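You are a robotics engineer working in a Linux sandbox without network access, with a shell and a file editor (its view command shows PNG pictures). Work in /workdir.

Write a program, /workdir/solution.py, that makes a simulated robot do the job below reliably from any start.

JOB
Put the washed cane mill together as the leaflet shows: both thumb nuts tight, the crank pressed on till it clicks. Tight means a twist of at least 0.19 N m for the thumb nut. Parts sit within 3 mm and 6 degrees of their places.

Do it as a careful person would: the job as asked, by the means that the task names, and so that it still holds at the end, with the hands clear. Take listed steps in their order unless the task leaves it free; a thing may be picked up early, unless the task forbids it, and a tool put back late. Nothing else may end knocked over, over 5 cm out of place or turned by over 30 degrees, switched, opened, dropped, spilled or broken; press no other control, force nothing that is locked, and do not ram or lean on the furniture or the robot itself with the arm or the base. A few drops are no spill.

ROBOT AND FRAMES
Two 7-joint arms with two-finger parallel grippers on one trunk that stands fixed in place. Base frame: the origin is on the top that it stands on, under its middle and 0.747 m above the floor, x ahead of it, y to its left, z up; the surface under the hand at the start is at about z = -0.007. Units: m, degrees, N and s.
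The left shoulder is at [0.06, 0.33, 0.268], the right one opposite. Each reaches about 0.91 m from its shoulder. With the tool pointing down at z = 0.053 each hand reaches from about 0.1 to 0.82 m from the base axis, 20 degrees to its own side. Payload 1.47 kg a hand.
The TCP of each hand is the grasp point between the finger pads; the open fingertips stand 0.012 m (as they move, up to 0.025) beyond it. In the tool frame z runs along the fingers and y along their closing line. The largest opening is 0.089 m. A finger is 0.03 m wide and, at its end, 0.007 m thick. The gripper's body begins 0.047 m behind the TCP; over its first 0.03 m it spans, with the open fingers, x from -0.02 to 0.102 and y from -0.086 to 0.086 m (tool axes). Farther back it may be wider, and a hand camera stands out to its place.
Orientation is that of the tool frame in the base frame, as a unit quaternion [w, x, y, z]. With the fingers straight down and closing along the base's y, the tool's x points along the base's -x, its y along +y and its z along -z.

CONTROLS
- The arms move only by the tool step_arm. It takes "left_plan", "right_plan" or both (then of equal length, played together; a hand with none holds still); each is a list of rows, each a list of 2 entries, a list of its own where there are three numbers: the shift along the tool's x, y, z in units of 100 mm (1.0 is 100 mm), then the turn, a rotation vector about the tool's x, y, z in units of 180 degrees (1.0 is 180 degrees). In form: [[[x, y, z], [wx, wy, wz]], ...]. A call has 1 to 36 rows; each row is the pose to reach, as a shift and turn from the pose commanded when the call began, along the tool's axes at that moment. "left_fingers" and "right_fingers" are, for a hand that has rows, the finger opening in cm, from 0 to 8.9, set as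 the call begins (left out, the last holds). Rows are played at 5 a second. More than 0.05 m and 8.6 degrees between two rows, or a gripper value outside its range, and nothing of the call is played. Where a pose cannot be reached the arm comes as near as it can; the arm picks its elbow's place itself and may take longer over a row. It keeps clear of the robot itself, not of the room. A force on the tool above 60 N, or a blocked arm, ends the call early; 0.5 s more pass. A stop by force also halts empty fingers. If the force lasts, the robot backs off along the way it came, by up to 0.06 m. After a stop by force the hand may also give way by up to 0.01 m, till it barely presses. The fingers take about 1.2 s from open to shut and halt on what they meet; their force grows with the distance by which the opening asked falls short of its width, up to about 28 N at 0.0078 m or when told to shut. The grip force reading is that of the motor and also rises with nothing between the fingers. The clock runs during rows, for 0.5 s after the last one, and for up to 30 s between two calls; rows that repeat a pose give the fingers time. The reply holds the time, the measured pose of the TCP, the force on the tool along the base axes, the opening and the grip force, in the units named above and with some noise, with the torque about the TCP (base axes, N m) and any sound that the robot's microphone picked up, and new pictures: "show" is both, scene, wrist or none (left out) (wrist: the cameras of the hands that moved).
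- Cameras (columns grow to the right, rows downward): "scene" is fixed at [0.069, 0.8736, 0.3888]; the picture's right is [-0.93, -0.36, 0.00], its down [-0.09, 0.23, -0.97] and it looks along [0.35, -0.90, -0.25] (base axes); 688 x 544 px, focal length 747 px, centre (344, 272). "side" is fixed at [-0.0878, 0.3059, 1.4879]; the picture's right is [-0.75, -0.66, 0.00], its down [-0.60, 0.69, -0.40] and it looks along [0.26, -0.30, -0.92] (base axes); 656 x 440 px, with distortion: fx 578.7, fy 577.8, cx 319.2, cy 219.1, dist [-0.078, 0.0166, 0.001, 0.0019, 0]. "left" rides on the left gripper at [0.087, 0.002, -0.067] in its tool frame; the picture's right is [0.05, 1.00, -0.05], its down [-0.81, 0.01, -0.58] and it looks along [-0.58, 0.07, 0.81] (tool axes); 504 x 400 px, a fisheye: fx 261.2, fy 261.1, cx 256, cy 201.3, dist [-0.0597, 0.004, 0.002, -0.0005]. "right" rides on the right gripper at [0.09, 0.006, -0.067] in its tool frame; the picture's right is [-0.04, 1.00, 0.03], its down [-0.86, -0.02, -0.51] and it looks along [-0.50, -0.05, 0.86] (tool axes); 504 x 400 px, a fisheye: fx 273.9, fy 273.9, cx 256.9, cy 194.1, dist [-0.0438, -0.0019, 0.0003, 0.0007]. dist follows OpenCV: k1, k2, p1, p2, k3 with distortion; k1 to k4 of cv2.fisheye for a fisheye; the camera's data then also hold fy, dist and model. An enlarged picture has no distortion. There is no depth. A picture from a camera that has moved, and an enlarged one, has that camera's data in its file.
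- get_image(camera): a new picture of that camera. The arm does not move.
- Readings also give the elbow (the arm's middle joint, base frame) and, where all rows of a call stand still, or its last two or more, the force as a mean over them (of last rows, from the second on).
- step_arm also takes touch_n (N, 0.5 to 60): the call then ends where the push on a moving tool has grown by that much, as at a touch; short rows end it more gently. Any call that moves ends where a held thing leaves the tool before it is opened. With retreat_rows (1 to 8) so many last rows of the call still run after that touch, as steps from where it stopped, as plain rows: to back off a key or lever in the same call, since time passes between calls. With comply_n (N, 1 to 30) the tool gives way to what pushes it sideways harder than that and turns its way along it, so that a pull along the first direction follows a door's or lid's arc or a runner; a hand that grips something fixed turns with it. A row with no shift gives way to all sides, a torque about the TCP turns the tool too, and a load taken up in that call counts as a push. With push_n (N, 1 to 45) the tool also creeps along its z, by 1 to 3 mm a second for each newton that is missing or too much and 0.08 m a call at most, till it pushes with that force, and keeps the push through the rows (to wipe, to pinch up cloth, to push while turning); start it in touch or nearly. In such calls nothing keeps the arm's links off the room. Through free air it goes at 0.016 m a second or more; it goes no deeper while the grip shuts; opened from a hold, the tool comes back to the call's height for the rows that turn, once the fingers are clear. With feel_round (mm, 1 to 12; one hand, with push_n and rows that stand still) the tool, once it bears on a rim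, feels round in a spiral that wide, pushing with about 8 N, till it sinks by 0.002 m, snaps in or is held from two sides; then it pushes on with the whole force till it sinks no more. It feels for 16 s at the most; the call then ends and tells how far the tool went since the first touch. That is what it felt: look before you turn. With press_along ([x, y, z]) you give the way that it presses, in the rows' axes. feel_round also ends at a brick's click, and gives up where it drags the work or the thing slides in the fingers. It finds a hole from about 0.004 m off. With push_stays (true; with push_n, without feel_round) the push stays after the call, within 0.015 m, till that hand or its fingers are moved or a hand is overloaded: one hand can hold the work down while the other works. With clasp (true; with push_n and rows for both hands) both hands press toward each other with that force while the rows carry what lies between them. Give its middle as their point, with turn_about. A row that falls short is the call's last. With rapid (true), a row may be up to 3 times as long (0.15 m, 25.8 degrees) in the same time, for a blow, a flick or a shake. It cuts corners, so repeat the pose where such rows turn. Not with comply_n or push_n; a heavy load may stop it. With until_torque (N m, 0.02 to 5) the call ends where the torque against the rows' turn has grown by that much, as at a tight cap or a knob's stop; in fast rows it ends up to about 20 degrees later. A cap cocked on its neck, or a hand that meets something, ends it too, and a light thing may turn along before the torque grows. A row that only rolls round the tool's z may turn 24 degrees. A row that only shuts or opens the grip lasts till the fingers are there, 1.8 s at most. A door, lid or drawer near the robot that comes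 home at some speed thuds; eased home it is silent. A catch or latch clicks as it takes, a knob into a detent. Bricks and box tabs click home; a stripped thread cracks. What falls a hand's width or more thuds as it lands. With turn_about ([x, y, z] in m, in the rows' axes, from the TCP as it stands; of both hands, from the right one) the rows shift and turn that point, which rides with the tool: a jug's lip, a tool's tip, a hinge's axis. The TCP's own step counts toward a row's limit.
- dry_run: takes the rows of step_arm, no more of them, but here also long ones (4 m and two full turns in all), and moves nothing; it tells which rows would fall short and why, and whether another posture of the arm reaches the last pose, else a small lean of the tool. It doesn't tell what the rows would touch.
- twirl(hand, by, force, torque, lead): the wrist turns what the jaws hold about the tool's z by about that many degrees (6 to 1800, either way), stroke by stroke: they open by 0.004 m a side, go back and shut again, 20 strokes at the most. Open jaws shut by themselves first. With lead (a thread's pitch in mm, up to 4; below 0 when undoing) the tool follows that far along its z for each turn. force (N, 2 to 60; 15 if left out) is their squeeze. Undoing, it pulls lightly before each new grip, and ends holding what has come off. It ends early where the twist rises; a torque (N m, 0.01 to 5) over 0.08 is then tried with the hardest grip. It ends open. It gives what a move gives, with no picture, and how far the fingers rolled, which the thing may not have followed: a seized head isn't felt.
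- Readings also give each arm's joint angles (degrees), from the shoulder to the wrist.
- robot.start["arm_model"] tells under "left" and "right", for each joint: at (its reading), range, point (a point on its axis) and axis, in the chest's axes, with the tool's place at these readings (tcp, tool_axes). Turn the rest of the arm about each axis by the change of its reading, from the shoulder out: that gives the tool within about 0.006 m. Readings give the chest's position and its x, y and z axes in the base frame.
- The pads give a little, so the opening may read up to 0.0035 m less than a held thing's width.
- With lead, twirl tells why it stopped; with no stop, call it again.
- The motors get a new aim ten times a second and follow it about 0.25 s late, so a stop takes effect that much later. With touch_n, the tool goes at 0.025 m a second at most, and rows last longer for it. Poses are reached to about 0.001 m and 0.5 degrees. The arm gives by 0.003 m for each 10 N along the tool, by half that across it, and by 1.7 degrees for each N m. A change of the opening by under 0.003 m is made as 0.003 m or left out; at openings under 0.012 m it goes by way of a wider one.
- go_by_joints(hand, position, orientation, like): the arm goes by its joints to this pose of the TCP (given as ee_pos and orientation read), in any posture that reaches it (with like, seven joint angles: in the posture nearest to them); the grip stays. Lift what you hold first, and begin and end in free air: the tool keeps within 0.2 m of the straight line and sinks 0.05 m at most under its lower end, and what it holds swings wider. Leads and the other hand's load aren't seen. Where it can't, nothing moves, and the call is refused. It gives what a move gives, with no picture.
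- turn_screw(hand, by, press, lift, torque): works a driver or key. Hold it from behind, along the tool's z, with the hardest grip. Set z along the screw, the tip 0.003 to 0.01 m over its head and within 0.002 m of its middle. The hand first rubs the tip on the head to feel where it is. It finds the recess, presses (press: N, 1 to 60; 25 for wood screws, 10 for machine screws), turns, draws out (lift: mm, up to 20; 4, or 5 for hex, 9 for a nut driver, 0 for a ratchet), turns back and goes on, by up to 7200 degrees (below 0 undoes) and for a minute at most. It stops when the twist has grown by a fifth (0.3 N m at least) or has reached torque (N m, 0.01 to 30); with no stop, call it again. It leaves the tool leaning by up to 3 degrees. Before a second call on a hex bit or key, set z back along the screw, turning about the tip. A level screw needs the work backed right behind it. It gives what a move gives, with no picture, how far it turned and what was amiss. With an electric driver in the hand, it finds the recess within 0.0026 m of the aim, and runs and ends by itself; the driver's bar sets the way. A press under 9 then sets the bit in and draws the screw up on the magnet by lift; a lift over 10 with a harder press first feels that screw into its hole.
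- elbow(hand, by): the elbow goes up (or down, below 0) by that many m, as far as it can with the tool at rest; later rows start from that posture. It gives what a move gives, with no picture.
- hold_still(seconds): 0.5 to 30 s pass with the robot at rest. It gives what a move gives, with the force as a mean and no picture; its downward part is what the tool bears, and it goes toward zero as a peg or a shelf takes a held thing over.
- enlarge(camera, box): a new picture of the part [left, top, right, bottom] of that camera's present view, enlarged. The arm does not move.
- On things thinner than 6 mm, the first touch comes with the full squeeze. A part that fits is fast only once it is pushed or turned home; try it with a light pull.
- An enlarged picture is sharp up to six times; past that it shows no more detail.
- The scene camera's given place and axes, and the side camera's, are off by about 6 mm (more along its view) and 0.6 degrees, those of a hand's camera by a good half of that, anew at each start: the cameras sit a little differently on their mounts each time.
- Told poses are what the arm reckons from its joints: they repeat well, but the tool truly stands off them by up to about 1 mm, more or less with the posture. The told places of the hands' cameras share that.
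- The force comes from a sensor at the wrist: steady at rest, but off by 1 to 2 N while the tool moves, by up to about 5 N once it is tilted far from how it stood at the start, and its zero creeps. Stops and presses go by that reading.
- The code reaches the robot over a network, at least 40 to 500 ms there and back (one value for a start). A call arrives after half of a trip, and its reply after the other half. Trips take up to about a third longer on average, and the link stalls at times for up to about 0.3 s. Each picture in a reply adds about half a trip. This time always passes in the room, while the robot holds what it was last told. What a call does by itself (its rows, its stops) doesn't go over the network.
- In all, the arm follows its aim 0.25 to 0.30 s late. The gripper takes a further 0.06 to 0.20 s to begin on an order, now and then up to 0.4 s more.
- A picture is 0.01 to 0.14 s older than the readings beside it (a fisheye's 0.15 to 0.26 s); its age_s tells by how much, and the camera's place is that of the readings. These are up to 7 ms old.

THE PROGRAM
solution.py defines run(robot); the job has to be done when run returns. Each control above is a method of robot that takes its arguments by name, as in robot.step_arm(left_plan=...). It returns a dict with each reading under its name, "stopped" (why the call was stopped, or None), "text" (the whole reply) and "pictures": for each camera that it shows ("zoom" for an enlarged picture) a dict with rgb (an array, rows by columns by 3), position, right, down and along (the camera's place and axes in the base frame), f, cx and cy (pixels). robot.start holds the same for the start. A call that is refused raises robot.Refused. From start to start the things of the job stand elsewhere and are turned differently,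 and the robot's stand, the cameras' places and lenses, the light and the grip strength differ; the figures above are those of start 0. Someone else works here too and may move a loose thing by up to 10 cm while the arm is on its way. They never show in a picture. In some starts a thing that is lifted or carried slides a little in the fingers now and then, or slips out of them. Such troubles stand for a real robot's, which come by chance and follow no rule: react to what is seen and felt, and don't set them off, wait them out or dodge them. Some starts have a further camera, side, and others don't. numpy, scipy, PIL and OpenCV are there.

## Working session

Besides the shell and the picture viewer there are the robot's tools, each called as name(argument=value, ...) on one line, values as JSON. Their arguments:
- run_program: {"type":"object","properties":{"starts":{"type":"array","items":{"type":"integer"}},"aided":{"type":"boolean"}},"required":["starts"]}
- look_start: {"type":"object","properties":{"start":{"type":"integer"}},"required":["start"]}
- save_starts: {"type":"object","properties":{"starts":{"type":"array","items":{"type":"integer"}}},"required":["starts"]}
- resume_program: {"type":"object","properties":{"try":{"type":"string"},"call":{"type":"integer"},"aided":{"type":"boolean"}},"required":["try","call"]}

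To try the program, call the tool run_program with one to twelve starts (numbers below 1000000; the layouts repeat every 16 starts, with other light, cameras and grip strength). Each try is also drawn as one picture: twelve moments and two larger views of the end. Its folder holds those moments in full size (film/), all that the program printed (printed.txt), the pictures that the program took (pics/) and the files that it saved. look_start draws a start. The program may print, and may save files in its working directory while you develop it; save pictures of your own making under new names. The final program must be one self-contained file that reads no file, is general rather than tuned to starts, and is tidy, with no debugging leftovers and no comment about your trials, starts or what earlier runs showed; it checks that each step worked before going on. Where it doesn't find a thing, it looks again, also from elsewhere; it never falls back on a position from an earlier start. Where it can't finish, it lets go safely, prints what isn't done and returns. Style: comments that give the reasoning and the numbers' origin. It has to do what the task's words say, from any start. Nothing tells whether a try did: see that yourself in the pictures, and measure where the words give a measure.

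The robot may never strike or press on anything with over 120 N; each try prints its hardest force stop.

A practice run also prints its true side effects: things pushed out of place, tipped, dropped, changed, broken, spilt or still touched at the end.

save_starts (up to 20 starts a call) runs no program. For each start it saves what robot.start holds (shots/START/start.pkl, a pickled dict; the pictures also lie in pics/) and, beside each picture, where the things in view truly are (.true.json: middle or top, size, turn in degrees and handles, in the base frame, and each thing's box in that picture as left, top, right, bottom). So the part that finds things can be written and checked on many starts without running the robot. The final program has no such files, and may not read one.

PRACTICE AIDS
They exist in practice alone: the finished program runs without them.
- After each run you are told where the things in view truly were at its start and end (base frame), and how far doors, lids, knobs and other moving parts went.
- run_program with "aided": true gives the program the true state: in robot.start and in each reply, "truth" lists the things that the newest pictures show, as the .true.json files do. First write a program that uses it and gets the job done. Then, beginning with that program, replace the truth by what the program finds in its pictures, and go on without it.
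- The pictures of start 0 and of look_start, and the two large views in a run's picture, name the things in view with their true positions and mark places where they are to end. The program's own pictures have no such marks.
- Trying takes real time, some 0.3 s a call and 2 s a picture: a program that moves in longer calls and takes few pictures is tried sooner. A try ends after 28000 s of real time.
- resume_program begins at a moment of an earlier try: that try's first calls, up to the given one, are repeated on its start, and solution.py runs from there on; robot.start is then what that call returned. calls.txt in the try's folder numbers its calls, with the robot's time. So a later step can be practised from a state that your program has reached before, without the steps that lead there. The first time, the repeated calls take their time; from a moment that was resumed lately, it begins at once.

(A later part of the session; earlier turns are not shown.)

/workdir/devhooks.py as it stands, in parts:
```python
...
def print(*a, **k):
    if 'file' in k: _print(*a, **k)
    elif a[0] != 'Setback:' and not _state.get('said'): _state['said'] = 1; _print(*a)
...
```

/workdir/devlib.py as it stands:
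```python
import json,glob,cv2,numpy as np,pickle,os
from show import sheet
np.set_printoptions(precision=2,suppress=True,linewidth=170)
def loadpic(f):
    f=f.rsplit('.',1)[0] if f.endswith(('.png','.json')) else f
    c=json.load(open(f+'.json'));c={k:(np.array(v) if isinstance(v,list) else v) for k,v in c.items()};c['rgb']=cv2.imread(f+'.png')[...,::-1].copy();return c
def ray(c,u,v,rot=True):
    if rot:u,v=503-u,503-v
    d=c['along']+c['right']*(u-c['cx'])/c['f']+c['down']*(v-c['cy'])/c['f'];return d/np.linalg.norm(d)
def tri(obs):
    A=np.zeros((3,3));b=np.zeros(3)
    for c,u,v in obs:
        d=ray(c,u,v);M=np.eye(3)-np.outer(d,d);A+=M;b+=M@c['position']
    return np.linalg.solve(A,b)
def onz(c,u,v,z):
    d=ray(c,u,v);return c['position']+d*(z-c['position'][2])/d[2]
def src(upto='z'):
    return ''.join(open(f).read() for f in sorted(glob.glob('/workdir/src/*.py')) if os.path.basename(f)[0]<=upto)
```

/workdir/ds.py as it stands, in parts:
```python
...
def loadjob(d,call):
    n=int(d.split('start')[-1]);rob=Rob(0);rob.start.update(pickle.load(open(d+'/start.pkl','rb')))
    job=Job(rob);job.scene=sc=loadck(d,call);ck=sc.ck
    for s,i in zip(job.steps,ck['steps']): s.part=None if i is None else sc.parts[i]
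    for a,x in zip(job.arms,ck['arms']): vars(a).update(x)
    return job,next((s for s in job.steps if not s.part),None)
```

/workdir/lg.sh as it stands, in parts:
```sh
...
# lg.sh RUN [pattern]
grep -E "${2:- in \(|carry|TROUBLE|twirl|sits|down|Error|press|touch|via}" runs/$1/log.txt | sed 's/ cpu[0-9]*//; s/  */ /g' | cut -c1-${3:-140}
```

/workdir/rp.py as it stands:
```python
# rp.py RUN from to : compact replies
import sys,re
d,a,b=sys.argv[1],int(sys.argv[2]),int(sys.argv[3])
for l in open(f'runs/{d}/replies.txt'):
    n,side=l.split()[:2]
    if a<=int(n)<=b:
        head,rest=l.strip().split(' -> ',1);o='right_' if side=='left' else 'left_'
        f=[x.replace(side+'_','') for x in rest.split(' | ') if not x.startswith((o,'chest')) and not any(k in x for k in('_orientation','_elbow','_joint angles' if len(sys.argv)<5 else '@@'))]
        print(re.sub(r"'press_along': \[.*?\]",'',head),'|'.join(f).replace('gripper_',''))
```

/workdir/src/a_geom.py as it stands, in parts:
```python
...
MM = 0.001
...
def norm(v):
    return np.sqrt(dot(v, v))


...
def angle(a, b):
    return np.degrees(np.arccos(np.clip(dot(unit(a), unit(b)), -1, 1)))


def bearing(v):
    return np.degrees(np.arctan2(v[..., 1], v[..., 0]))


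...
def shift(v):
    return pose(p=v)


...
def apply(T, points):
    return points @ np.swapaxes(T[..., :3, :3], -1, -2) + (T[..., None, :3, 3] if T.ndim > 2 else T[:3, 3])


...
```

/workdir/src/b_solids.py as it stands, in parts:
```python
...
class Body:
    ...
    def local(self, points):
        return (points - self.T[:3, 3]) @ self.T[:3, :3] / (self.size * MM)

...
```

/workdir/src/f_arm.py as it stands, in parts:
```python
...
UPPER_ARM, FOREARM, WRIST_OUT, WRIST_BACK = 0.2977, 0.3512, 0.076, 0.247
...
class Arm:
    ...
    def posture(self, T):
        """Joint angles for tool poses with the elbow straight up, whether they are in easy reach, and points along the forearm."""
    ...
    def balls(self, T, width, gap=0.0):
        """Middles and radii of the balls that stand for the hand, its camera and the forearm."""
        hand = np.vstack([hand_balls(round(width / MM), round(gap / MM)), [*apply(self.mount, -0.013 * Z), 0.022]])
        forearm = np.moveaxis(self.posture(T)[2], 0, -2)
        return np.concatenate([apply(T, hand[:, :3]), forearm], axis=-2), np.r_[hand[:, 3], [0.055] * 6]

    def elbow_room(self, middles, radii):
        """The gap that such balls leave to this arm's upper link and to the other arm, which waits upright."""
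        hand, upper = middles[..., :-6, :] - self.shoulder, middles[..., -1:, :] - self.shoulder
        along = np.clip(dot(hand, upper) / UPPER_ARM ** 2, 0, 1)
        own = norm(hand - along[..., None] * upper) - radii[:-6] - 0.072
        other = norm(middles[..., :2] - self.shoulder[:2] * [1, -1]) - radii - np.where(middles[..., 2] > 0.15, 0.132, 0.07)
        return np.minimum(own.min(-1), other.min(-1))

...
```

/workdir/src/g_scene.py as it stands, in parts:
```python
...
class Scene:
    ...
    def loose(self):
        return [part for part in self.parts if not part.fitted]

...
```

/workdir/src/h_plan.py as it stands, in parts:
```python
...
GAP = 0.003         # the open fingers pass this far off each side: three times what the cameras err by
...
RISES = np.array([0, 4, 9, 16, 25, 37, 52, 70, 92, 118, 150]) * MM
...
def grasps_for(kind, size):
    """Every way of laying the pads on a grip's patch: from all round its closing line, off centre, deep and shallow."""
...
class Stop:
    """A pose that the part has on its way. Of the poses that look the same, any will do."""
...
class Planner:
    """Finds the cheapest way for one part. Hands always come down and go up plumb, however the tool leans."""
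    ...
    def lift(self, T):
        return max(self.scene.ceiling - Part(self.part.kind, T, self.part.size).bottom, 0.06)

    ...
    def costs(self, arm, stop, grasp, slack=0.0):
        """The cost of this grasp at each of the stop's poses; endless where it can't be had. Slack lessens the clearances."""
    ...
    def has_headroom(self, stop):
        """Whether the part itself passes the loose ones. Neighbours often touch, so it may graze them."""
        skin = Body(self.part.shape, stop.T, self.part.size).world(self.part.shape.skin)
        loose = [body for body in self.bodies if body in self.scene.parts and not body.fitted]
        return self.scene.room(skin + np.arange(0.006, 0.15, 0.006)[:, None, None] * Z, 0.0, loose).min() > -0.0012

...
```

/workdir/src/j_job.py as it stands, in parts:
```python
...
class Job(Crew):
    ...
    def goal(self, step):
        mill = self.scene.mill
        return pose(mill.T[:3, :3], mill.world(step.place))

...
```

run_program(starts=[5,6,9,27,12,13,14,15,0,103], aided=true)

```text
start 5: the program ran to its end; ended at 1969 s after 1016 calls; force stops 0; side effects: none; picture: runs/033_start5/film.png
truly, at the start (base frame, m): short-axle roller middle [0.487, -0.039, 0.049], turned 24.0 degrees; long-axle roller middle [0.111, 0.202, 0.062], turned 25.0 degrees; short-axle roller middle [0.461, 0.068, 0.049], turned 90.0 degrees; flanged bush middle [0.578, 0.008, 0.0], turned 73.0 degrees; flanged bush middle [0.35, 0.18, 0.006], turned -63.0 degrees; flanged bush middle [0.508, 0.291, 0.004], turned 73.0 degrees; flanged bush middle [0.535, 0.365, 0.0], turned -76.0 degrees; flanged bush middle [0.448, 0.368, 0.0], turned -162.0 degrees; flanged bush middle [0.185, 0.008, 0.0], turned 96.0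 degrees; mill top plate middle [0.242, -0.338, 0.012], turned -96.0 degrees; feed plate middle [0.361, -0.427, 0.033], turned -100.0 degrees; juice chute middle [0.364, -0.61, 0.0], turned 154.0 degrees; tasting cup middle [0.108, -0.114, 0.006], turned 51.0 degrees; juice strainer middle [0.2, -0.536, 0.0], turned -62.0 degrees; thumb nut middle [0.046, -0.184, -0.002], turned 147.0 degrees; thumb nut middle [0.322, -0.379, 0.004], turned 153.0 degrees
truly, at the end (base frame, m): short-axle roller middle [0.348, -0.004, 0.091], turned 39.0 degrees; long-axle roller middle [0.339, -0.06, 0.104], turned 31.0 degrees; short-axle roller middle [0.329, -0.115, 0.091], turned 90.0 degrees; flanged bush middle [0.349, -0.004, 0.038], turned 110.0 degrees; flanged bush middle [0.329, -0.115, 0.038], turned -132.0 degrees; flanged bush middle [0.329, -0.115, 0.137], turned -159.0 degrees; flanged bush middle [0.339, -0.06, 0.038], turned -72.0 degrees; flanged bush middle [0.34, -0.06, 0.137], turned 95.0 degrees; flanged bush middle [0.348, -0.004, 0.137], turned -168.0 degrees; mill top plate middle [0.339, -0.059, 0.133], turned 80.0 degrees; feed plate middle [0.298, -0.024, 0.063], turned 80.0 degrees; juice chute middle [0.26, -0.106, 0.036], turned -100.0 degrees; tasting cup middle [0.223, -0.099, 0.01], turned -46.0 degrees; juice strainer middle [0.223, -0.099, 0.026], turned 44.0 degrees; thumb nut middle [0.32, -0.169, 0.147], turned -49.0 degrees; thumb nut middle [0.357, 0.05, 0.147], turned 71.0 degrees

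start 6: the program ran to its end; ended at 1629 s after 914 calls; force stops 0; side effects: none; picture: runs/033_start6/film.png
truly, at the start (base frame, m): short-axle roller middle [0.301, 0.418, 0.06], turned 80.0 degrees; long-axle roller middle [0.293, 0.258, 0.072], turned -170.0 degrees; short-axle roller middle [0.076, 0.104, 0.055], turned 95.0 degrees; flanged bush middle [0.221, 0.252, 0.014], turned 26.0 degrees; flanged bush middle [0.15, 0.105, 0.008], turned -55.0 degrees; flanged bush middle [0.536, 0.346, 0.008], turned -35.0 degrees; flanged bush middle [0.301, 0.534, 0.008], turned 88.0 degrees; flanged bush middle [0.224, 0.108, 0.008], turned 114.0 degrees; flanged bush middle [0.52, 0.152, 0.008], turned 64.0 degrees; mill top plate middle [0.235, -0.268, 0.019], turned -91.0 degrees; feed plate middle [0.384, -0.291, 0.039], turned -87.0 degrees; juice chute middle [0.42, -0.495, 0.007], turned 74.0 degrees; tasting cup middle [0.376, -0.005, 0.014], turned 112.0 degrees; juice strainer middle [0.302, -0.51, 0.007], turned 176.0 degrees; thumb nut middle [0.426, -0.104, 0.006], turned -57.0 degrees; thumb nut middle [0.15, -0.15, 0.006], turned 125.0 degrees
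truly, at the end (base frame, m): short-axle roller middle [0.305, 0.099, 0.094], turned 25.0 degrees; long-axle roller middle [0.302, 0.046, 0.106], turned 162.0 degrees; short-axle roller middle [0.3, -0.008, 0.094], turned 103.0 degrees; flanged bush middle [0.3, -0.008, 0.138], turned 28.0 degrees; flanged bush middle [0.302, 0.046, 0.138], turned -53.0 degrees; flanged bush middle [0.302, 0.046, 0.044], turned -65.0 degrees; flanged bush middle [0.3, -0.008, 0.044], turned -35.0 degrees; flanged bush middle [0.305, 0.099, 0.138], turned 41.0 degrees; flanged bush middle [0.305, 0.099, 0.044], turned 120.0 degrees; mill top plate middle [0.302, 0.046, 0.134], turned -92.0 degrees; feed plate middle [0.26, 0.074, 0.067], turned 88.0 degrees; juice chute middle [0.234, -0.008, 0.042], turned -92.0 degrees; tasting cup middle [0.198, -0.006, 0.017], turned 21.0 degrees; juice strainer middle [0.199, -0.007, 0.032], turned -6.0 degrees; thumb nut middle [0.307, 0.151, 0.147], turned -4.0 degrees; thumb nut middle [0.298, -0.06, 0.147], turned 56.0 degrees

start 9: the program ran to its end; ended at 1670 s after 869 calls; force stops 0; side effects: none; picture: runs/033_start9/film.png
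truly, at the start (base frame, m): short-axle roller middle [0.274, 0.461, 0.032], turned 82.0 degrees; long-axle roller middle [0.514, 0.17, 0.068], turned 180.0 degrees; short-axle roller middle [0.296, 0.278, 0.056], turned -93.0 degrees; flanged bush middle [0.203, 0.192, 0.009], turned 8.0 degrees; flanged bush middle [0.115, 0.448, 0.009], turned -73.0 degrees; flanged bush middle [0.218, 0.129, 0.009], turned -96.0 degrees; flanged bush middle [0.231, 0.538, 0.009], turned 170.0 degrees; flanged bush middle [0.366, 0.614, 0.009], turned 173.0 degrees; flanged bush middle [0.194, 0.259, 0.009], turned -7.0 degrees; mill top plate middle [0.251, -0.187, 0.02], turned -93.0 degrees; feed plate middle [0.39, -0.238, 0.04], turned -77.0 degrees; juice chute middle [0.453, -0.25, 0.011], turned -45.0 degrees; tasting cup middle [0.342, -0.426, 0.015], turned 84.0 degrees; juice strainer middle [0.34, -0.138, 0.014], turned 45.0 degrees; thumb nut middle [0.466, -0.392, 0.007], turned -70.0 degrees; thumb nut middle [0.423, 0.001, 0.007], turned -143.0 degrees
truly, at the end (base frame, m): short-axle roller middle [0.329, 0.063, 0.096], turned 27.0 degrees; long-axle roller middle [0.331, 0.116, 0.108], turned 164.0 degrees; short-axle roller middle [0.332, 0.17, 0.096], turned -127.0 degrees; flanged bush middle [0.33, 0.116, 0.14], turned 34.0 degrees; flanged bush middle [0.329, 0.062, 0.14], turned -144.0 degrees; flanged bush middle [0.332, 0.17, 0.045], turned -64.0 degrees; flanged bush middle [0.329, 0.063, 0.045], turned 64.0 degrees; flanged bush middle [0.331, 0.117, 0.045], turned 115.0 degrees; flanged bush middle [0.332, 0.17, 0.14], turned 29.0 degrees; mill top plate middle [0.33, 0.116, 0.136], turned -91.0 degrees; feed plate middle [0.288, 0.144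, 0.069], turned 89.0 degrees; juice chute middle [0.263, 0.061, 0.043], turned -91.0 degrees; tasting cup middle [0.227, 0.062, 0.019], turned -101.0 degrees; juice strainer middle [0.228, 0.062, 0.033], turned 75.0 degrees; thumb nut middle [0.334, 0.223, 0.15], turned -109.0 degrees; thumb nut middle [0.328, 0.01, 0.15], turned 104.0 degrees

start 27: the program ran to its end; ended at 1144 s after 530 calls; force stops 0; side effects: none; picture: runs/033_start27/film.png
truly, at the start (base frame, m): short-axle roller middle [0.529, -0.226, 0.058], turned 112.0 degrees; long-axle roller middle [0.366, 0.244, 0.071], turned -142.0 degrees; short-axle roller middle [0.49, 0.146, 0.028], turned -94.0 degrees; flanged bush middle [0.099, 0.076, 0.01], turned -19.0 degrees; flanged bush middle [0.119, -0.238, 0.01], turned 124.0 degrees; flanged bush middle [0.447, -0.088, 0.01], turned -24.0 degrees; flanged bush middle [0.461, 0.031, 0.01], turned -155.0 degrees; flanged bush middle [0.1, 0.003, 0.01], turned 113.0 degrees; flanged bush middle [0.224, -0.042, 0.015], turned -26.0 degrees; mill top plate middle [0.227, -0.506, 0.021], turned -95.0 degrees; feed plate middle [0.357, -0.592, 0.042], turned -94.0 degrees; juice chute middle [0.396, -0.762, 0.009], turned 22.0 degrees; tasting cup middle [0.063, -0.516, 0.015], turned 145.0 degrees; juice strainer middle [0.289, -0.573, 0.015], turned -9.0 degrees; thumb nut middle [0.366, -0.189, 0.009], turned 162.0 degrees; thumb nut middle [0.438, -0.331, 0.008], turned 165.0 degrees
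truly, at the end (base frame, m): short-axle roller middle [0.315, -0.161, 0.1], turned 141.0 degrees; long-axle roller middle [0.311, -0.218, 0.112], turned 172.0 degrees; short-axle roller middle [0.308, -0.274, 0.1], turned 115.0 degrees; flanged bush middle [0.099, 0.076, 0.01], turned -19.0 degrees; flanged bush middle [0.119, -0.238, 0.01], turned 124.0 degrees; flanged bush middle [0.311, -0.218, 0.047], turned -30.0 degrees; flanged bush middle [0.315, -0.161, 0.047], turned -142.0 degrees; flanged bush middle [0.1, 0.003, 0.01], turned 113.0 degrees; flanged bush middle [0.308, -0.274, 0.047], turned -32.0 degrees; mill top plate middle [0.227, -0.506, 0.021], turned -95.0 degrees; feed plate middle [0.268, -0.186, 0.072], turned 86.0 degrees; juice chute middle [0.396, -0.762, 0.009], turned 22.0 degrees; tasting cup middle [0.201, -0.27, 0.019], turned -49.0 degrees; juice strainer middle [0.201, -0.269, 0.035], turned 120.0 degrees; thumb nut middle [0.366, -0.189, 0.009], turned 162.0 degrees; thumb nut middle [0.438, -0.331, 0.008], turned 165.0 degrees
Not done: chute in the small slot

start 12: the program ran to its end; ended at 2065 s after 1089 calls; force stops 0; side effects: none; picture: runs/033_start12/film.png
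truly, at the start (base frame, m): short-axle roller middle [0.273, 0.267, 0.032], turned -102.0 degrees; long-axle roller middle [0.195, 0.05, 0.068], turned 108.0 degrees; short-axle roller middle [0.539, 0.294, 0.056], turned -80.0 degrees; flanged bush middle [0.327, 0.2, 0.014], turned -4.0 degrees; flanged bush middle [0.422, 0.46, 0.009], turned 41.0 degrees; flanged bush middle [0.16, -0.114, 0.009], turned -158.0 degrees; flanged bush middle [0.224, 0.437, 0.009], turned -54.0 degrees; flanged bush middle [0.293, 0.147, 0.009], turned 36.0 degrees; flanged bush middle [0.517, 0.035, 0.009], turned -44.0 degrees; mill top plate middle [0.262, -0.306, 0.02], turned -91.0 degrees; feed plate middle [0.382, -0.356, 0.04], turned -88.0 degrees; juice chute middle [0.46, -0.297, 0.01], turned -51.0 degrees; tasting cup middle [0.144, -0.216, 0.014], turned 97.0 degrees; juice strainer middle [0.423, -0.535, 0.008], turned -65.0 degrees; thumb nut middle [0.391, -0.259, 0.012], turned 142.0 degrees; thumb nut middle [0.496, -0.182, 0.007], turned 53.0 degrees
truly, at the end (base frame, m): short-axle roller middle [0.33, -0.058, 0.097], turned 34.0 degrees; long-axle roller middle [0.332, -0.003, 0.109], turned 132.0 degrees; short-axle roller middle [0.332, 0.052, 0.097], turned -120.0 degrees; flanged bush middle [0.332, -0.004, 0.142], turned -36.0 degrees; flanged bush middle [0.332, 0.052, 0.045], turned -34.0 degrees; flanged bush middle [0.33, -0.058, 0.045], turned -158.0 degrees; flanged bush middle [0.332, 0.052, 0.142], turned -126.0 degrees; flanged bush middle [0.33, -0.058, 0.142], turned 16.0 degrees; flanged bush middle [0.332, -0.003, 0.045], turned -46.0 degrees; mill top plate middle [0.331, -0.003, 0.138], turned -91.0 degrees; feed plate middle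 [0.287, 0.025, 0.069], turned 89.0 degrees; juice chute middle [0.262, -0.059, 0.043], turned -91.0 degrees; tasting cup middle [0.226, -0.059, 0.018], turned 171.0 degrees; juice strainer middle [0.226, -0.058, 0.033], turned 85.0 degrees; thumb nut middle [0.329, -0.111, 0.151], turned 33.0 degrees; thumb nut middle [0.333, 0.106, 0.151], turned -45.0 degrees

start 13: the program ran to its end; ended at 1918 s after 943 calls; force stops 0; side effects: none; picture: runs/033_start13/film.png
truly, at the start (base frame, m): short-axle roller middle [0.624, 0.317, 0.053], turned 160.0 degrees; long-axle roller middle [0.164, 0.494, 0.064], turned 104.0 degrees; short-axle roller middle [0.361, 0.594, 0.053], turned 118.0 degrees; flanged bush middle [0.097, 0.164, 0.007], turned 55.0 degrees; flanged bush middle [0.271, 0.265, 0.009], turned 126.0 degrees; flanged bush middle [0.469, 0.157, 0.007], turned 52.0 degrees; flanged bush middle [0.329, 0.336, 0.012], turned -93.0 degrees; flanged bush middle [0.57, 0.513, 0.007], turned -10.0 degrees; flanged bush middle [0.242, 0.199, 0.007], turned 130.0 degrees; mill top plate middle [0.259, -0.222, 0.018], turned -115.0 degrees; feed plate middle [0.433, -0.26, 0.037], turned -105.0 degrees; juice chute middle [0.168, -0.175, 0.006], turned -171.0 degrees; tasting cup middle [0.444, -0.419, 0.012], turned -90.0 degrees; juice strainer middle [0.323, -0.364, 0.009], turned -165.0 degrees; thumb nut middle [0.229, -0.004, 0.005], turned -33.0 degrees; thumb nut middle [0.353, -0.075, 0.007], turned 20.0 degrees
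truly, at the end (base frame, m): short-axle roller middle [0.373, 0.144, 0.092], turned 132.0 degrees; long-axle roller middle [0.367, 0.091, 0.103], turned 22.0 degrees; short-axle roller middle [0.361, 0.039, 0.092], turned 30.0 degrees; flanged bush middle [0.373, 0.144, 0.135], turned -156.0 degrees; flanged bush middle [0.361, 0.039, 0.135], turned 55.0 degrees; flanged bush middle [0.373, 0.144, 0.042], turned 15.0 degrees; flanged bush middle [0.361, 0.039, 0.042], turned -160.0 degrees; flanged bush middle [0.367, 0.091, 0.042], turned -54.0 degrees; flanged bush middle [0.367, 0.091, 0.135], turned -168.0 degrees; mill top plate middle [0.367, 0.091, 0.131], turned 83.0 degrees; feed plate middle [0.327, 0.122, 0.065], turned 83.0 degrees; juice chute middle [0.295, 0.044, 0.04], turned -97.0 degrees; tasting cup middle [0.261, 0.048, 0.016], turned 69.0 degrees; juice strainer middle [0.261, 0.048, 0.03], turned 70.0 degrees; thumb nut middle [0.379, 0.194, 0.144], turned 44.0 degrees; thumb nut middle [0.355, -0.012, 0.144], turned -14.0 degrees

start 14: the program ran to its end; ended at 1269 s after 782 calls; force stops 0; side effects: none; picture: runs/033_start14/film.png
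truly, at the start (base frame, m): short-axle roller middle [0.562, -0.005, 0.058], turned -143.0 degrees; long-axle roller middle [0.429, 0.414, 0.07], turned -45.0 degrees; short-axle roller middle [0.462, 0.205, 0.058], turned -88.0 degrees; flanged bush middle [0.141, 0.149, 0.009], turned -129.0 degrees; flanged bush middle [0.275, -0.053, 0.009], turned -139.0 degrees; flanged bush middle [0.213, 0.054, 0.009], turned -6.0 degrees; flanged bush middle [0.167, 0.312, 0.011], turned -61.0 degrees; flanged bush middle [0.42, -0.281, 0.015], turned -178.0 degrees; flanged bush middle [0.195, 0.174, 0.009], turned -8.0 degrees; mill top plate middle [0.316, -0.353, 0.021], turned -84.0 degrees; feed plate middle [0.476, -0.395, 0.042], turned -83.0 degrees; juice chute middle [0.416, -0.346, 0.015], turned -46.0 degrees; tasting cup middle [0.131, -0.189, 0.015], turned -70.0 degrees; juice strainer middle [0.417, -0.566, 0.009], turned -11.0 degrees; thumb nut middle [0.23, 0.244, 0.013], turned 76.0 degrees; thumb nut middle [0.453, -0.128, 0.008], turned 42.0 degrees
truly, at the end (base frame, m): short-axle roller middle [0.339, 0.004, 0.099], turned -125.0 degrees; long-axle roller middle [0.347, -0.052, 0.111], turned -105.0 degrees; short-axle roller middle [0.353, -0.106, 0.099], turned -125.0 degrees; flanged bush middle [0.347, -0.051, 0.144], turned -66.0 degrees; flanged bush middle [0.338, 0.004, 0.144], turned -22.0 degrees; flanged bush middle [0.339, 0.004, 0.046], turned 34.0 degrees; flanged bush middle [0.167, 0.312, 0.011], turned -61.0 degrees; flanged bush middle [0.347, -0.051, 0.046], turned 160.0 degrees; flanged bush middle [0.353, -0.106, 0.046], turned -152.0 degrees; mill top plate middle [0.346, -0.051, 0.14], turned 97.0 degrees; feed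 plate middle [0.298, -0.03, 0.071], turned 97.0 degrees; juice chute middle [0.286, -0.117, 0.044], turned -83.0 degrees; tasting cup middle [0.249, -0.122, 0.019], turned 125.0 degrees; juice strainer middle [0.25, -0.122, 0.034], turned 89.0 degrees; thumb nut middle [0.23, 0.244, 0.013], turned 76.0 degrees; thumb nut middle [0.453, -0.128, 0.008], turned 42.0 degrees
Not done: bush in the top plate (right)

start 15: the program ran to its end; ended at 946 s after 528 calls; force stops 0; side effects: none; picture: runs/033_start15/film.png
truly, at the start (base frame, m): short-axle roller middle [0.306, 0.056, 0.057], turned -76.0 degrees; long-axle roller middle [0.091, -0.085, 0.063], turned -136.0 degrees; short-axle roller middle [0.389, -0.145, 0.051], turned -74.0 degrees; flanged bush middle [0.347, 0.279, 0.003], turned -114.0 degrees; flanged bush middle [0.192, -0.152, 0.003], turned 37.0 degrees; flanged bush middle [0.232, -0.093, 0.003], turned -76.0 degrees; flanged bush middle [0.086, 0.066, 0.003], turned 59.0 degrees; flanged bush middle [0.086, 0.0, 0.003], turned -5.0 degrees; flanged bush middle [0.507, -0.166, 0.003], turned 175.0 degrees; mill top plate middle [0.25, -0.494, 0.015], turned -103.0 degrees; feed plate middle [0.387, -0.555, 0.035], turned -83.0 degrees; juice chute middle [0.38, -0.636, 0.013], turned 12.0 degrees; tasting cup middle [0.411, -0.245, 0.009], turned -127.0 degrees; juice strainer middle [0.469, -0.351, 0.002], turned -154.0 degrees; thumb nut middle [0.313, -0.489, 0.007], turned 82.0 degrees; thumb nut middle [0.223, -0.713, 0.001], turned -71.0 degrees
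truly, at the end (base frame, m): short-axle roller middle [0.324, -0.262, 0.092], turned -112.0 degrees; long-axle roller middle [0.325, -0.207, 0.104], turned 175.0 degrees; short-axle roller middle [0.326, -0.151, 0.092], turned -60.0 degrees; flanged bush middle [0.326, -0.151, 0.04], turned -127.0 degrees; flanged bush middle [0.192, -0.152, 0.003], turned 37.0 degrees; flanged bush middle [0.324, -0.262, 0.04], turned -120.0 degrees; flanged bush middle [0.086, 0.066, 0.003], turned 59.0 degrees; flanged bush middle [0.086, 0.0, 0.003], turned -5.0 degrees; flanged bush middle [0.325, -0.207, 0.04], turned 158.0 degrees; mill top plate middle [0.25, -0.494, 0.015], turned -103.0 degrees; feed plate middle [0.28, -0.179, 0.064], turned 89.0 degrees; juice chute middle [0.38, -0.636, 0.013], turned 12.0 degrees; tasting cup middle [0.219, -0.264, 0.013], turned -54.0 degrees; juice strainer middle [0.218, -0.263, 0.028], turned -124.0 degrees; thumb nut middle [0.313, -0.489, 0.007], turned 82.0 degrees; thumb nut middle [0.223, -0.713, 0.001], turned -71.0 degrees
Not done: chute in the small slot

start 0: the program ran to its end; ended at 1545 s after 884 calls; force stops 0; side effects: none; picture: runs/033_start0/film.png
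truly, at the start (base frame, m): short-axle roller middle [0.48, -0.138, 0.051], turned -14.0 degrees; long-axle roller middle [0.346, 0.36, 0.063], turned -150.0 degrees; short-axle roller middle [0.139, -0.002, 0.051], turned -66.0 degrees; flanged bush middle [0.22, -0.025, 0.003], turned -8.0 degrees; flanged bush middle [0.244, -0.084, 0.003], turned -116.0 degrees; flanged bush middle [0.543, -0.065, 0.003], turned 47.0 degrees; flanged bush middle [0.424, -0.05, 0.003], turned -96.0 degrees; flanged bush middle [0.48, 0.319, 0.003], turned 169.0 degrees; flanged bush middle [0.585, 0.104, 0.003], turned 61.0 degrees; mill top plate middle [0.201, -0.431, 0.014], turned -91.0 degrees; feed plate middle [0.333, -0.521, 0.035], turned -94.0 degrees; juice chute middle [0.407, -0.664, 0.002], turned -176.0 degrees; tasting cup middle [0.444, -0.415, 0.008], turned -5.0 degrees; juice strainer middle [0.276, -0.66, 0.002], turned -48.0 degrees; thumb nut middle [0.351, -0.389, 0.006], turned -127.0 degrees; thumb nut middle [0.429, -0.552, 0.001], turned -20.0 degrees
truly, at the end (base frame, m): short-axle roller middle [0.339, -0.083, 0.092], turned -5.0 degrees; long-axle roller middle [0.331, -0.14, 0.104], turned 151.0 degrees; short-axle roller middle [0.322, -0.193, 0.092], turned -107.0 degrees; flanged bush middle [0.339, -0.083, 0.137], turned -37.0 degrees; flanged bush middle [0.322, -0.194, 0.137], turned 125.0 degrees; flanged bush middle [0.331, -0.139, 0.04], turned 36.0 degrees; flanged bush middle [0.339, -0.083, 0.04], turned -53.0 degrees; flanged bush middle [0.33, -0.14, 0.137], turned 129.0 degrees; flanged bush middle [0.322, -0.193, 0.04], turned -39.0 degrees; mill top plate middle [0.33, -0.139, 0.133], turned 80.0 degrees; feed plate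 middle [0.291, -0.104, 0.064], turned 81.0 degrees; juice chute middle [0.253, -0.185, 0.038], turned -99.0 degrees; tasting cup middle [0.217, -0.179, 0.012], turned 175.0 degrees; juice strainer middle [0.217, -0.179, 0.027], turned 122.0 degrees; thumb nut middle [0.348, -0.03, 0.147], turned 73.0 degrees; thumb nut middle [0.313, -0.246, 0.147], turned 167.0 degrees

start 103: the program ran to its end; ended at 2400 s after 2318 calls; force stops 0; side effects: none; picture: runs/033_start103/film.png
truly, at the start (base frame, m): short-axle roller middle [0.427, 0.397, 0.054], turned 168.0 degrees; long-axle roller middle [0.196, 0.067, 0.065], turned 28.0 degrees; short-axle roller middle [0.081, 0.448, 0.054], turned 19.0 degrees; flanged bush middle [0.107, 0.202, 0.008], turned -47.0 degrees; flanged bush middle [0.483, 0.215, 0.008], turned -133.0 degrees; flanged bush middle [0.353, 0.094, 0.008], turned -144.0 degrees; flanged bush middle [0.5, 0.119, 0.008], turned 164.0 degrees; flanged bush middle [0.208, 0.14, 0.008], turned 4.0 degrees; flanged bush middle [0.289, 0.235, 0.013], turned 102.0 degrees; mill top plate middle [0.192, -0.287, 0.019], turned -99.0 degrees; feed plate middle [0.311, -0.358, 0.038], turned -97.0 degrees; juice chute middle [0.269, -0.31, 0.013], turned 69.0 degrees; tasting cup middle [0.315, -0.23, 0.019], turned 160.0 degrees; juice strainer middle [0.379, -0.38, 0.01], turned -150.0 degrees; thumb nut middle [0.174, -0.126, 0.006], turned 65.0 degrees; thumb nut middle [0.117, 0.021, 0.006], turned -19.0 degrees
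truly, at the end (base frame, m): short-axle roller middle [0.427, 0.397, 0.054], turned 168.0 degrees; long-axle roller middle [-0.008, 0.101, 0.026], turned -131.0 degrees; short-axle roller middle [0.081, 0.448, 0.054], turned 19.0 degrees; flanged bush middle [0.107, 0.202, 0.008], turned -47.0 degrees; flanged bush middle [0.282, 0.002, 0.043], turned -139.0 degrees; flanged bush middle [0.356, 0.067, 0.01], turned -149.0 degrees; flanged bush middle [0.289, 0.053, 0.043], turned 129.0 degrees; flanged bush middle [0.276, -0.051, 0.043], turned 53.0 degrees; flanged bush middle [0.363, -0.05, 0.008], turned 0.0 degrees; mill top plate middle [0.192, -0.287, 0.019], turned -99.0 degrees; feed plate middle [0.311, -0.358, 0.038], turned -97.0 degrees; juice chute middle [0.269, -0.31, 0.013], turned 69.0 degrees; tasting cup middle [0.315, -0.23, 0.019], turned 160.0 degrees; juice strainer middle [0.386, -0.384, 0.007], turned -139.0 degrees; thumb nut middle [0.362, 0.495, 0.012], turned -90.0 degrees; thumb nut middle [0.56, 0.335, 0.006], turned -6.0 degrees
Not done: long-axle roller in its bush (middle)
```

```bash
cd /workdir; for s in 27 15 14 103 5 6 9 12 13 0; do echo "--- $s"; grep -h TROUBLE runs/033_start$s/log.txt | sed 's/ cpu[0-9]*\] TROUBLE//' | awk '{k=$0; sub(/^[^ ]* [^ ]* /,"",k); if(k!=p){if(n>1)print "  x" n; print; n=0} n++; p=k} END{if(n>1)print "  x" n}' | cut -c1-110 | head -16; done
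```

```text
--- 27
[801s c448 the fingers can't get at the chute
  x10
--- 15
[594s c446 the fingers can't get at the chute
  x10
--- 14
[910s c627 the arm fell short of its aim
  x10
--- 103
[193s c151 mess: no route
[241s c177 the thumb nut isn't where it was seen
[269s c197 the feed plate looks different from near by
[288s c208 the chute lies otherwise than it seemed
[308s c221 the strainer slipped out of the fingers
[642s c511 the bush won't go in
[688s c535 the bush slipped out of the fingers
  x2
[805s c626 the long-axle roller slipped out of the fingers
[993s c837 no long-axle roller is to be seen
  x9
--- 5
[762s c495 the bush slipped out of the fingers
[877s c560 the bush isn't where it was seen
  x2
--- 6
[1025s c703 the arm finds no way there
  x2
--- 9
[615s c393 the cup isn't where it was seen
--- 12
[593s c400 the cup slipped out of the fingers
[652s c431 the cup isn't where it was seen
[842s c537 the chute lies otherwise than it seemed
[1001s c667 the chute sits askew
[1014s c674 the chute looks different from near by
  x4
[1116s c745 the arm finds no way there
[1137s c756 the top plate slipped out of the fingers
[1215s c802 the bush isn't where it was seen
[1923s c999 the crank slipped out of the fingers
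  x2
--- 13
[196s c131 the bush isn't where it was seen
[1058s c625 the bush can't be put there as it is held
[1456s c767 the thumb nut isn't where it was seen
[1769s c861 the crank slipped out of the fingers
--- 0
[156s c133 the bush isn't where it was seen
[1109s c706 the thumb nut lies otherwise than it seemed
[1121s c716 the thumb nut slipped out of the fingers
[1501s c859 the arm fell short of its aim
```

```bash
cd /workdir; grep -B12 -A3 -m1 "fell short" runs/033_start14/log.txt | cut -c1-150; echo; grep -B8 -A4 -m1 "fell short" runs/033_start0/log.txt | cut -c1-150; python3 rp.py 033_start14 623 629 x | cut -c1-330
```

```text
[855s c594 cpu77] in (0, 0) [ 0.46 -0.31 -0.21] [-1.79  0.13 -4.02]
[858s c595 cpu77] pressed 16 [339.3   2.4 171.4] [-3.9  4.3 16.1] [0.12 0.1  0.08]
[863s c600 cpu77] firm -0.21 -0.71
[865s c601 cpu77] pressed 16 [339.4   2.7 171.2] [-2.5  4.3 16. ] [0.22 0.16 0.  ]
[870s c606 cpu77] firm -0.71 -0.71
[870s c607 cpu77] hold 1.0 52 [-0.48 -0.11 -0.35] [ 0.05 -0.29  0.  ]
[873s c609 cpu77] home [-0.4 -0.2  0.1] [-0.2   0.11 -0.39]
[873s c610 cpu77] sits bush 0.98 85 [-0.25  0.41  0.02] 0.37
[875s c611 cpu77] home [ 0.2  -0.35 -0.23] [-0.15  0.08 -0.29]
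[896s c622 cpu78] locate bush 0.8 477 [ 0.03  0.03 -0.09] tilt 70.41 z -0.45
[896s c622 cpu84] == carry bush in the top plate (right) | bush [166.36 312.58  11.05] left cost 22.42 w 26.5 lean 34.61 174.7 [ 0.15 -0.01  0.01]
[910s c627 cpu84] home [-0.37  0.35 35.28] [-0.14  0.1  -0.25]
[910s c627 cpu84] TROUBLE the arm fell short of its aim
[913s c628 cpu84] home [-0.4  -0.7   0.53] [ 0.01 -0.11  0.  ]
[934s c639 cpu85] locate bush 0.83 484 [-0.    0.05 -0.03] tilt 70.37 z -0.47
[934s c639 cpu92] == carry bush in the top plate (right) | bush [166.36 312.63  11.02] left cost 22.43 w 26.5 lean 34.67 174.7 [ 0.15 -0.01  0.01]

[1480s c850 cpu79] in (0, 0) [1.96 0.34 3.48] [ 0.26 -0.05 -1.61]
[1480s c851 cpu79] hold 0.95 98 [ 0.28 -0.41 -1.16] [ 0.29  1.5  -0.22]
[1483s c853 cpu79] home [-0.72  0.96  0.4 ] [-0.07 -0.19 -0.04]
[1486s c855 cpu79] home [-0.72  0.35  0.33] [ 0.01  0.16 -0.03]
[1490s c856 cpu79] press 20 [ 0.28 -0.75  1.33]  [-0.3 -0.8 -0.3]
[1494s c857 cpu79] press 32 [ 1.28 -2.65  1.93]  [-0.1 -0.4  0.8]
[1498s c858 cpu79] press 44 [ 3.58 -6.25  1.63] heard: snap [ 0.3 -1.3  0.4]
[1501s c859 cpu79] home [ 1.08 -4.75 -1.65] [-0.7  -1.48  0.22]
[1501s c859 cpu79] TROUBLE the arm fell short of its aim
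[1505s c862 cpu79] via 3 False
[1511s c867 cpu82] sits crank 0.72 600 [-0.12 -0.87 -0.36] 8.37
[1511s c867 cpu82] via 3 False
[1522s c872 cpu82] home [-0.12  0.26 -0.19] [-0.01 -0.16 -0.11]
623 left step_arm {'left_fingers': 3.320679763929783} t: 903.7|ee_pos: [0.184, 0.1853, 0.2769]|ft_force: [0.4, -0.3, -0.6]|mean force: [0.34, -0.47, -0.58]|torque: [0.1, 0.04, 0.03]|width: 0.0327|force: 0.0|joint angles: [65.8, -40.9, 2.2, 143.2, -13.3, 99.0, 63.0]|left joints allow a turn about the tool's z of: [320.0, -190.0]|
624 left go_by_joints {} t: 905.8|ee_pos: [0.1675, 0.3125, 0.2402]|ft_force: [0.6, -0.2, -0.7]|torque: [0.03, 0.13, -0.02]|width: 0.0327|force: 0.1|joint angles: [-0.7, -44.0, -0.1, 151.5, 4.2, 106.9, 8.8]|head pan, tilt: [-5.7, 59.8]
625 left hold_still {'seconds': 0.5} t: 906.8|ee_pos: [0.1677, 0.3125, 0.2402]|ft_force: [0.6, -0.3, -0.7]|mean force: [0.6, -0.29, -0.82]|torque: [0.04, 0.14, -0.02]|width: 0.0327|force: 0.1|joint angles: [-0.6, -44.0, -0.1, 151.5, 4.1, 106.9, 8.9]|head pan, tilt: [-5.7, 59.8]
627 left step_arm {} t: 910.2|ee_pos: [0.1673, 0.3127, 0.1066]|ft_force: [0.6, -0.2, -0.7]|torque: [0.02, 0.13, -0.01]|width: 0.0327|force: 0.2|joint angles: [-0.4, -31.9, 0.4, 167.8, 4.6, 78.6, 7.1]|left hand out of reach, approached as far as the arm can: row 13 (row 13: the arm would meet the robot's body; short by 0.013 m an
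628 left step_arm {} t: 913.2|ee_pos: [0.1669, 0.312, 0.2367]|ft_force: [0.3, -0.2, -0.6]|torque: [0.02, 0.09, -0.01]|width: 0.0327|force: 0.0|joint angles: [-0.6, -44.2, 0.0, 152.2, 4.2, 106.4, 8.9]|left joints allow a turn about the tool's z of: [280.0, -70.0]|head pan, tilt: [-5.7, 59.8]
629 left go_by_joints {} t: 916.0|ee_pos: [0.1851, 0.4564, 0.269]|ft_force: [0.3, -0.2, -0.7]|torque: [-0.03, 0.02, -0.01]|width: 0.0327|force: 0.0|joint angles: [-64.9, -39.8, -2.7, 144.6, 14.8, 101.3, -77.0]|head pan, tilt: [-5.7, 59.8]
```

```bash
cd /workdir && export OPENBLAS_NUM_THREADS=1; grep -h "chute" runs/033_start27/log.txt runs/033_start15/log.txt | grep -v TROUBLE | cut -c1-120 | sed -n '1,2p;12,13p'; cat > t_ch.py <<'E'
from ds import *
np.set_printoptions(precision=1,suppress=True,linewidth=200)
for d in sys.argv[1:]:
    job,step=loadjob('runs/'+d,99999); sc=job.scene
    for p in [p for p in sc.loose() if p.kind is step.kind]:
        pl=Planner(job,p); start=Stop(shift(max(sc.level-p.bottom,0)*Z)@p.T,pl.turns)
        print(d,p.middle/MM,'mill frame',sc.mill.local(p.middle),'up',p.T[2,:3].round(2),'yaw',bearing(p.T[:3,0]).round(),'bottom',((p.bottom-sc.level)/MM).round(1),'headroom',pl.has_headroom(start))
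        G=grasps_for(p.kind,p.size); goal=Stop(job.goal(step),pl.turns,True)
        for arm in job.arms:
            ok=[(g,c) for g in G if np.isfinite(c:=pl.costs(arm,start,g).min())]
            fin=[(g,c) for g in G if g.final and np.isfinite(c:=pl.costs(arm,goal,g).min())]
            print(' ',arm.side,'start',len(ok),'goal',len(fin),'of',len(G),'goal headroom',pl.has_headroom(goal))
            print('   ',sorted({(round(g.grip.width),*g.T[:3,2].round(1).tolist(),*g.T[:3,0].round(0).tolist()) for g,c in fin})[:8])
E
python3 t_ch.py 033_start27 033_start15
```

```text
[169s c124 cpu29] found chute 0.84 [ 396.3  -761.94   11.06] tilt 17.38
[801s c448 cpu62] locate chute 0.7 829 [ 0.33 -0.27 -1.3 ] tilt 17.65 z -0.47
[111s c122 cpu32] found chute 0.84 [ 380.74 -636.59   15.13] tilt 0.0
[432s c342 cpu47] review chute 0.81 was 0.84 [ 0.06  0.39 -0.26]
033_start27 [ 396.9 -762.1    9.3] mill frame [513.6 117.1   8.1] up [0.  0.3 0.9] yaw 22.0 bottom -0.9 headroom True
  left start 0 goal 0 of 3056 goal headroom True
    []
  right start 103 goal 0 of 3056 goal headroom True
    []
033_start15 [ 380.7 -635.8   14.6] mill frame [414.9  60.1  20.3] up [ 0.  -0.1  1. ] yaw 12.0 bottom 6.2 headroom True
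  left start 0 goal 0 of 3056 goal headroom True
    []
  right start 433 goal 0 of 3056 goal headroom True
    []
```

```bash
cd /workdir && export OPENBLAS_NUM_THREADS=1; cat > t_ch2.py <<'E'
from ds import *
np.set_printoptions(precision=0,suppress=True,linewidth=200)
for d in sys.argv[1:]:
    job,step=loadjob('runs/'+d,99999); sc=job.scene
    p=[p for p in sc.loose() if p.kind is step.kind][0]; pl=Planner(job,p); goal=Stop(job.goal(step),pl.turns,True)
    best={}
    for g in grasps_for(p.kind,p.size):
        T=goal.T@g.T
        if g.final and angle(T[:3,2],-Z)<62:
            room=sc.room(apply(T,g.hand[:,:3])+RISES[:,None,None]*Z,g.hand[:,3],pl.bodies).min()
            k=(round(np.degrees(np.arcsin(g.T[1,2]))),int(np.sign(g.T[1,0])))
            if room>best.get(k,(-9,))[0]: best[k]=(room,g,T)
    print(d,goal.T[:3,3]/MM)
    for k,(room,g,T) in sorted(best.items()):
        if room<-0.004: continue
        out=[]
        for arm in job.arms:
            ends=np.array([T,shift(pl.lift(goal.T)*Z)@T]); j,e,_=arm.posture(ends); m,r=arm.balls(ends,g.width,GAP)
            fl=ends[:,:3,3]-WRIST_BACK*ends[:,:3,2]-arm.shoulder
            out+=[arm.side[0],e*1,'j4',j[0,3].round(),'j6',j[:,5],'fl',norm(fl)/MM,(norm(fl[0,:2])/MM).round(),'el',arm.elbow_room(m,r)/MM,'cam',(sc.room(m[:,-7:-6],r[-7:-6],pl.bodies).min()/MM).round(),'fore',(sc.room(m[:,-6:],r[-6:],pl.bodies).min()/MM).round(),'|']
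        print(k,round(room/MM,1),*out)
E
python3 t_ch2.py 033_start27 033_start15
```

```text
033_start27 [ 252. -274.   32.]
(-15, 1) -2.3 l [1 1] j4 76.0 j6 [66. 91.] fl [654. 691.] 652.0 el [17. 17.] cam -16.0 fore 10.0 | r [1 1] j4 171.0 j6 [55. 93.] fl [250. 334.] 246.0 el [96. 88.] cam -11.0 fore 10.0 |
(0, -1) 7.7 l [1 1] j4 86.0 j6 [55. 80.] fl [630. 670.] 627.0 el [-49. -49.] cam 10.0 fore 10.0 | r [0 0] j4 183.0 j6 [51. 87.] fl [193. 300.] 184.0 el [58. 28.] cam 10.0 fore -27.0 |
(0, 1) 8.6 l [1 1] j4 86.0 j6 [55. 80.] fl [630. 670.] 627.0 el [-7. -7.] cam -8.0 fore 10.0 | r [0 0] j4 183.0 j6 [51. 87.] fl [193. 300.] 184.0 el [68. 75.] cam -3.0 fore -27.0 |
(15, -1) 7.4 l [1 1] j4 92.0 j6 [48. 72.] fl [611. 650.] 609.0 el [-52. -57.] cam 10.0 fore 6.0 | r [0 0] j4 196.0 j6 [61. 82.] fl [140. 261.] 131.0 el [16.  7.] cam 8.0 fore -82.0 |
(15, 1) 7.4 l [1 1] j4 92.0 j6 [48. 72.] fl [611. 650.] 609.0 el [-52. -52.] cam -9.0 fore 6.0 | r [0 0] j4 196.0 j6 [61. 82.] fl [140. 261.] 131.0 el [16. 53.] cam -6.0 fore -82.0 |
033_start15 [ 269. -265.   25.]
(-15, 1) -2.0 l [1 1] j4 78.0 j6 [64. 88.] fl [650. 684.] 649.0 el [36. 36.] cam -6.0 fore 10.0 | r [1 1] j4 168.0 j6 [51. 89.] fl [268. 343.] 265.0 el [116. 109.] cam -11.0 fore 10.0 |
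(0, -1) 8.2 l [1 1] j4 87.0 j6 [54. 78.] fl [627. 665.] 625.0 el [-35. -35.] cam 10.0 fore 10.0 | r [0 0] j4 180.0 j6 [43. 82.] fl [209. 305.] 203.0 el [71. 37.] cam 10.0 fore -26.0 |
(0, 1) 8.3 l [1 1] j4 87.0 j6 [54. 78.] fl [627. 665.] 625.0 el [11. 11.] cam -1.0 fore 10.0 | r [0 1] j4 180.0 j6 [43. 82.] fl [209. 305.] 203.0 el [85. 87.] cam -5.0 fore -26.0 |
(15, -1) 7.1 l [1 1] j4 92.0 j6 [48. 71.] fl [610. 646.] 609.0 el [-35. -45.] cam 10.0 fore 8.0 | r [0 0] j4 193.0 j6 [39. 76.] fl [154. 263.] 149.0 el [30. 16.] cam 10.0 fore -64.0 |
(15, 1) 7.1 l [1 1] j4 92.0 j6 [48. 71.] fl [610. 646.] 609.0 el [-35. -35.] cam -2.0 fore 8.0 | r [0 0] j4 193.0 j6 [39. 76.] fl [154. 263.] 149.0 el [30. 65.] cam -2.0 fore -64.0 |
```

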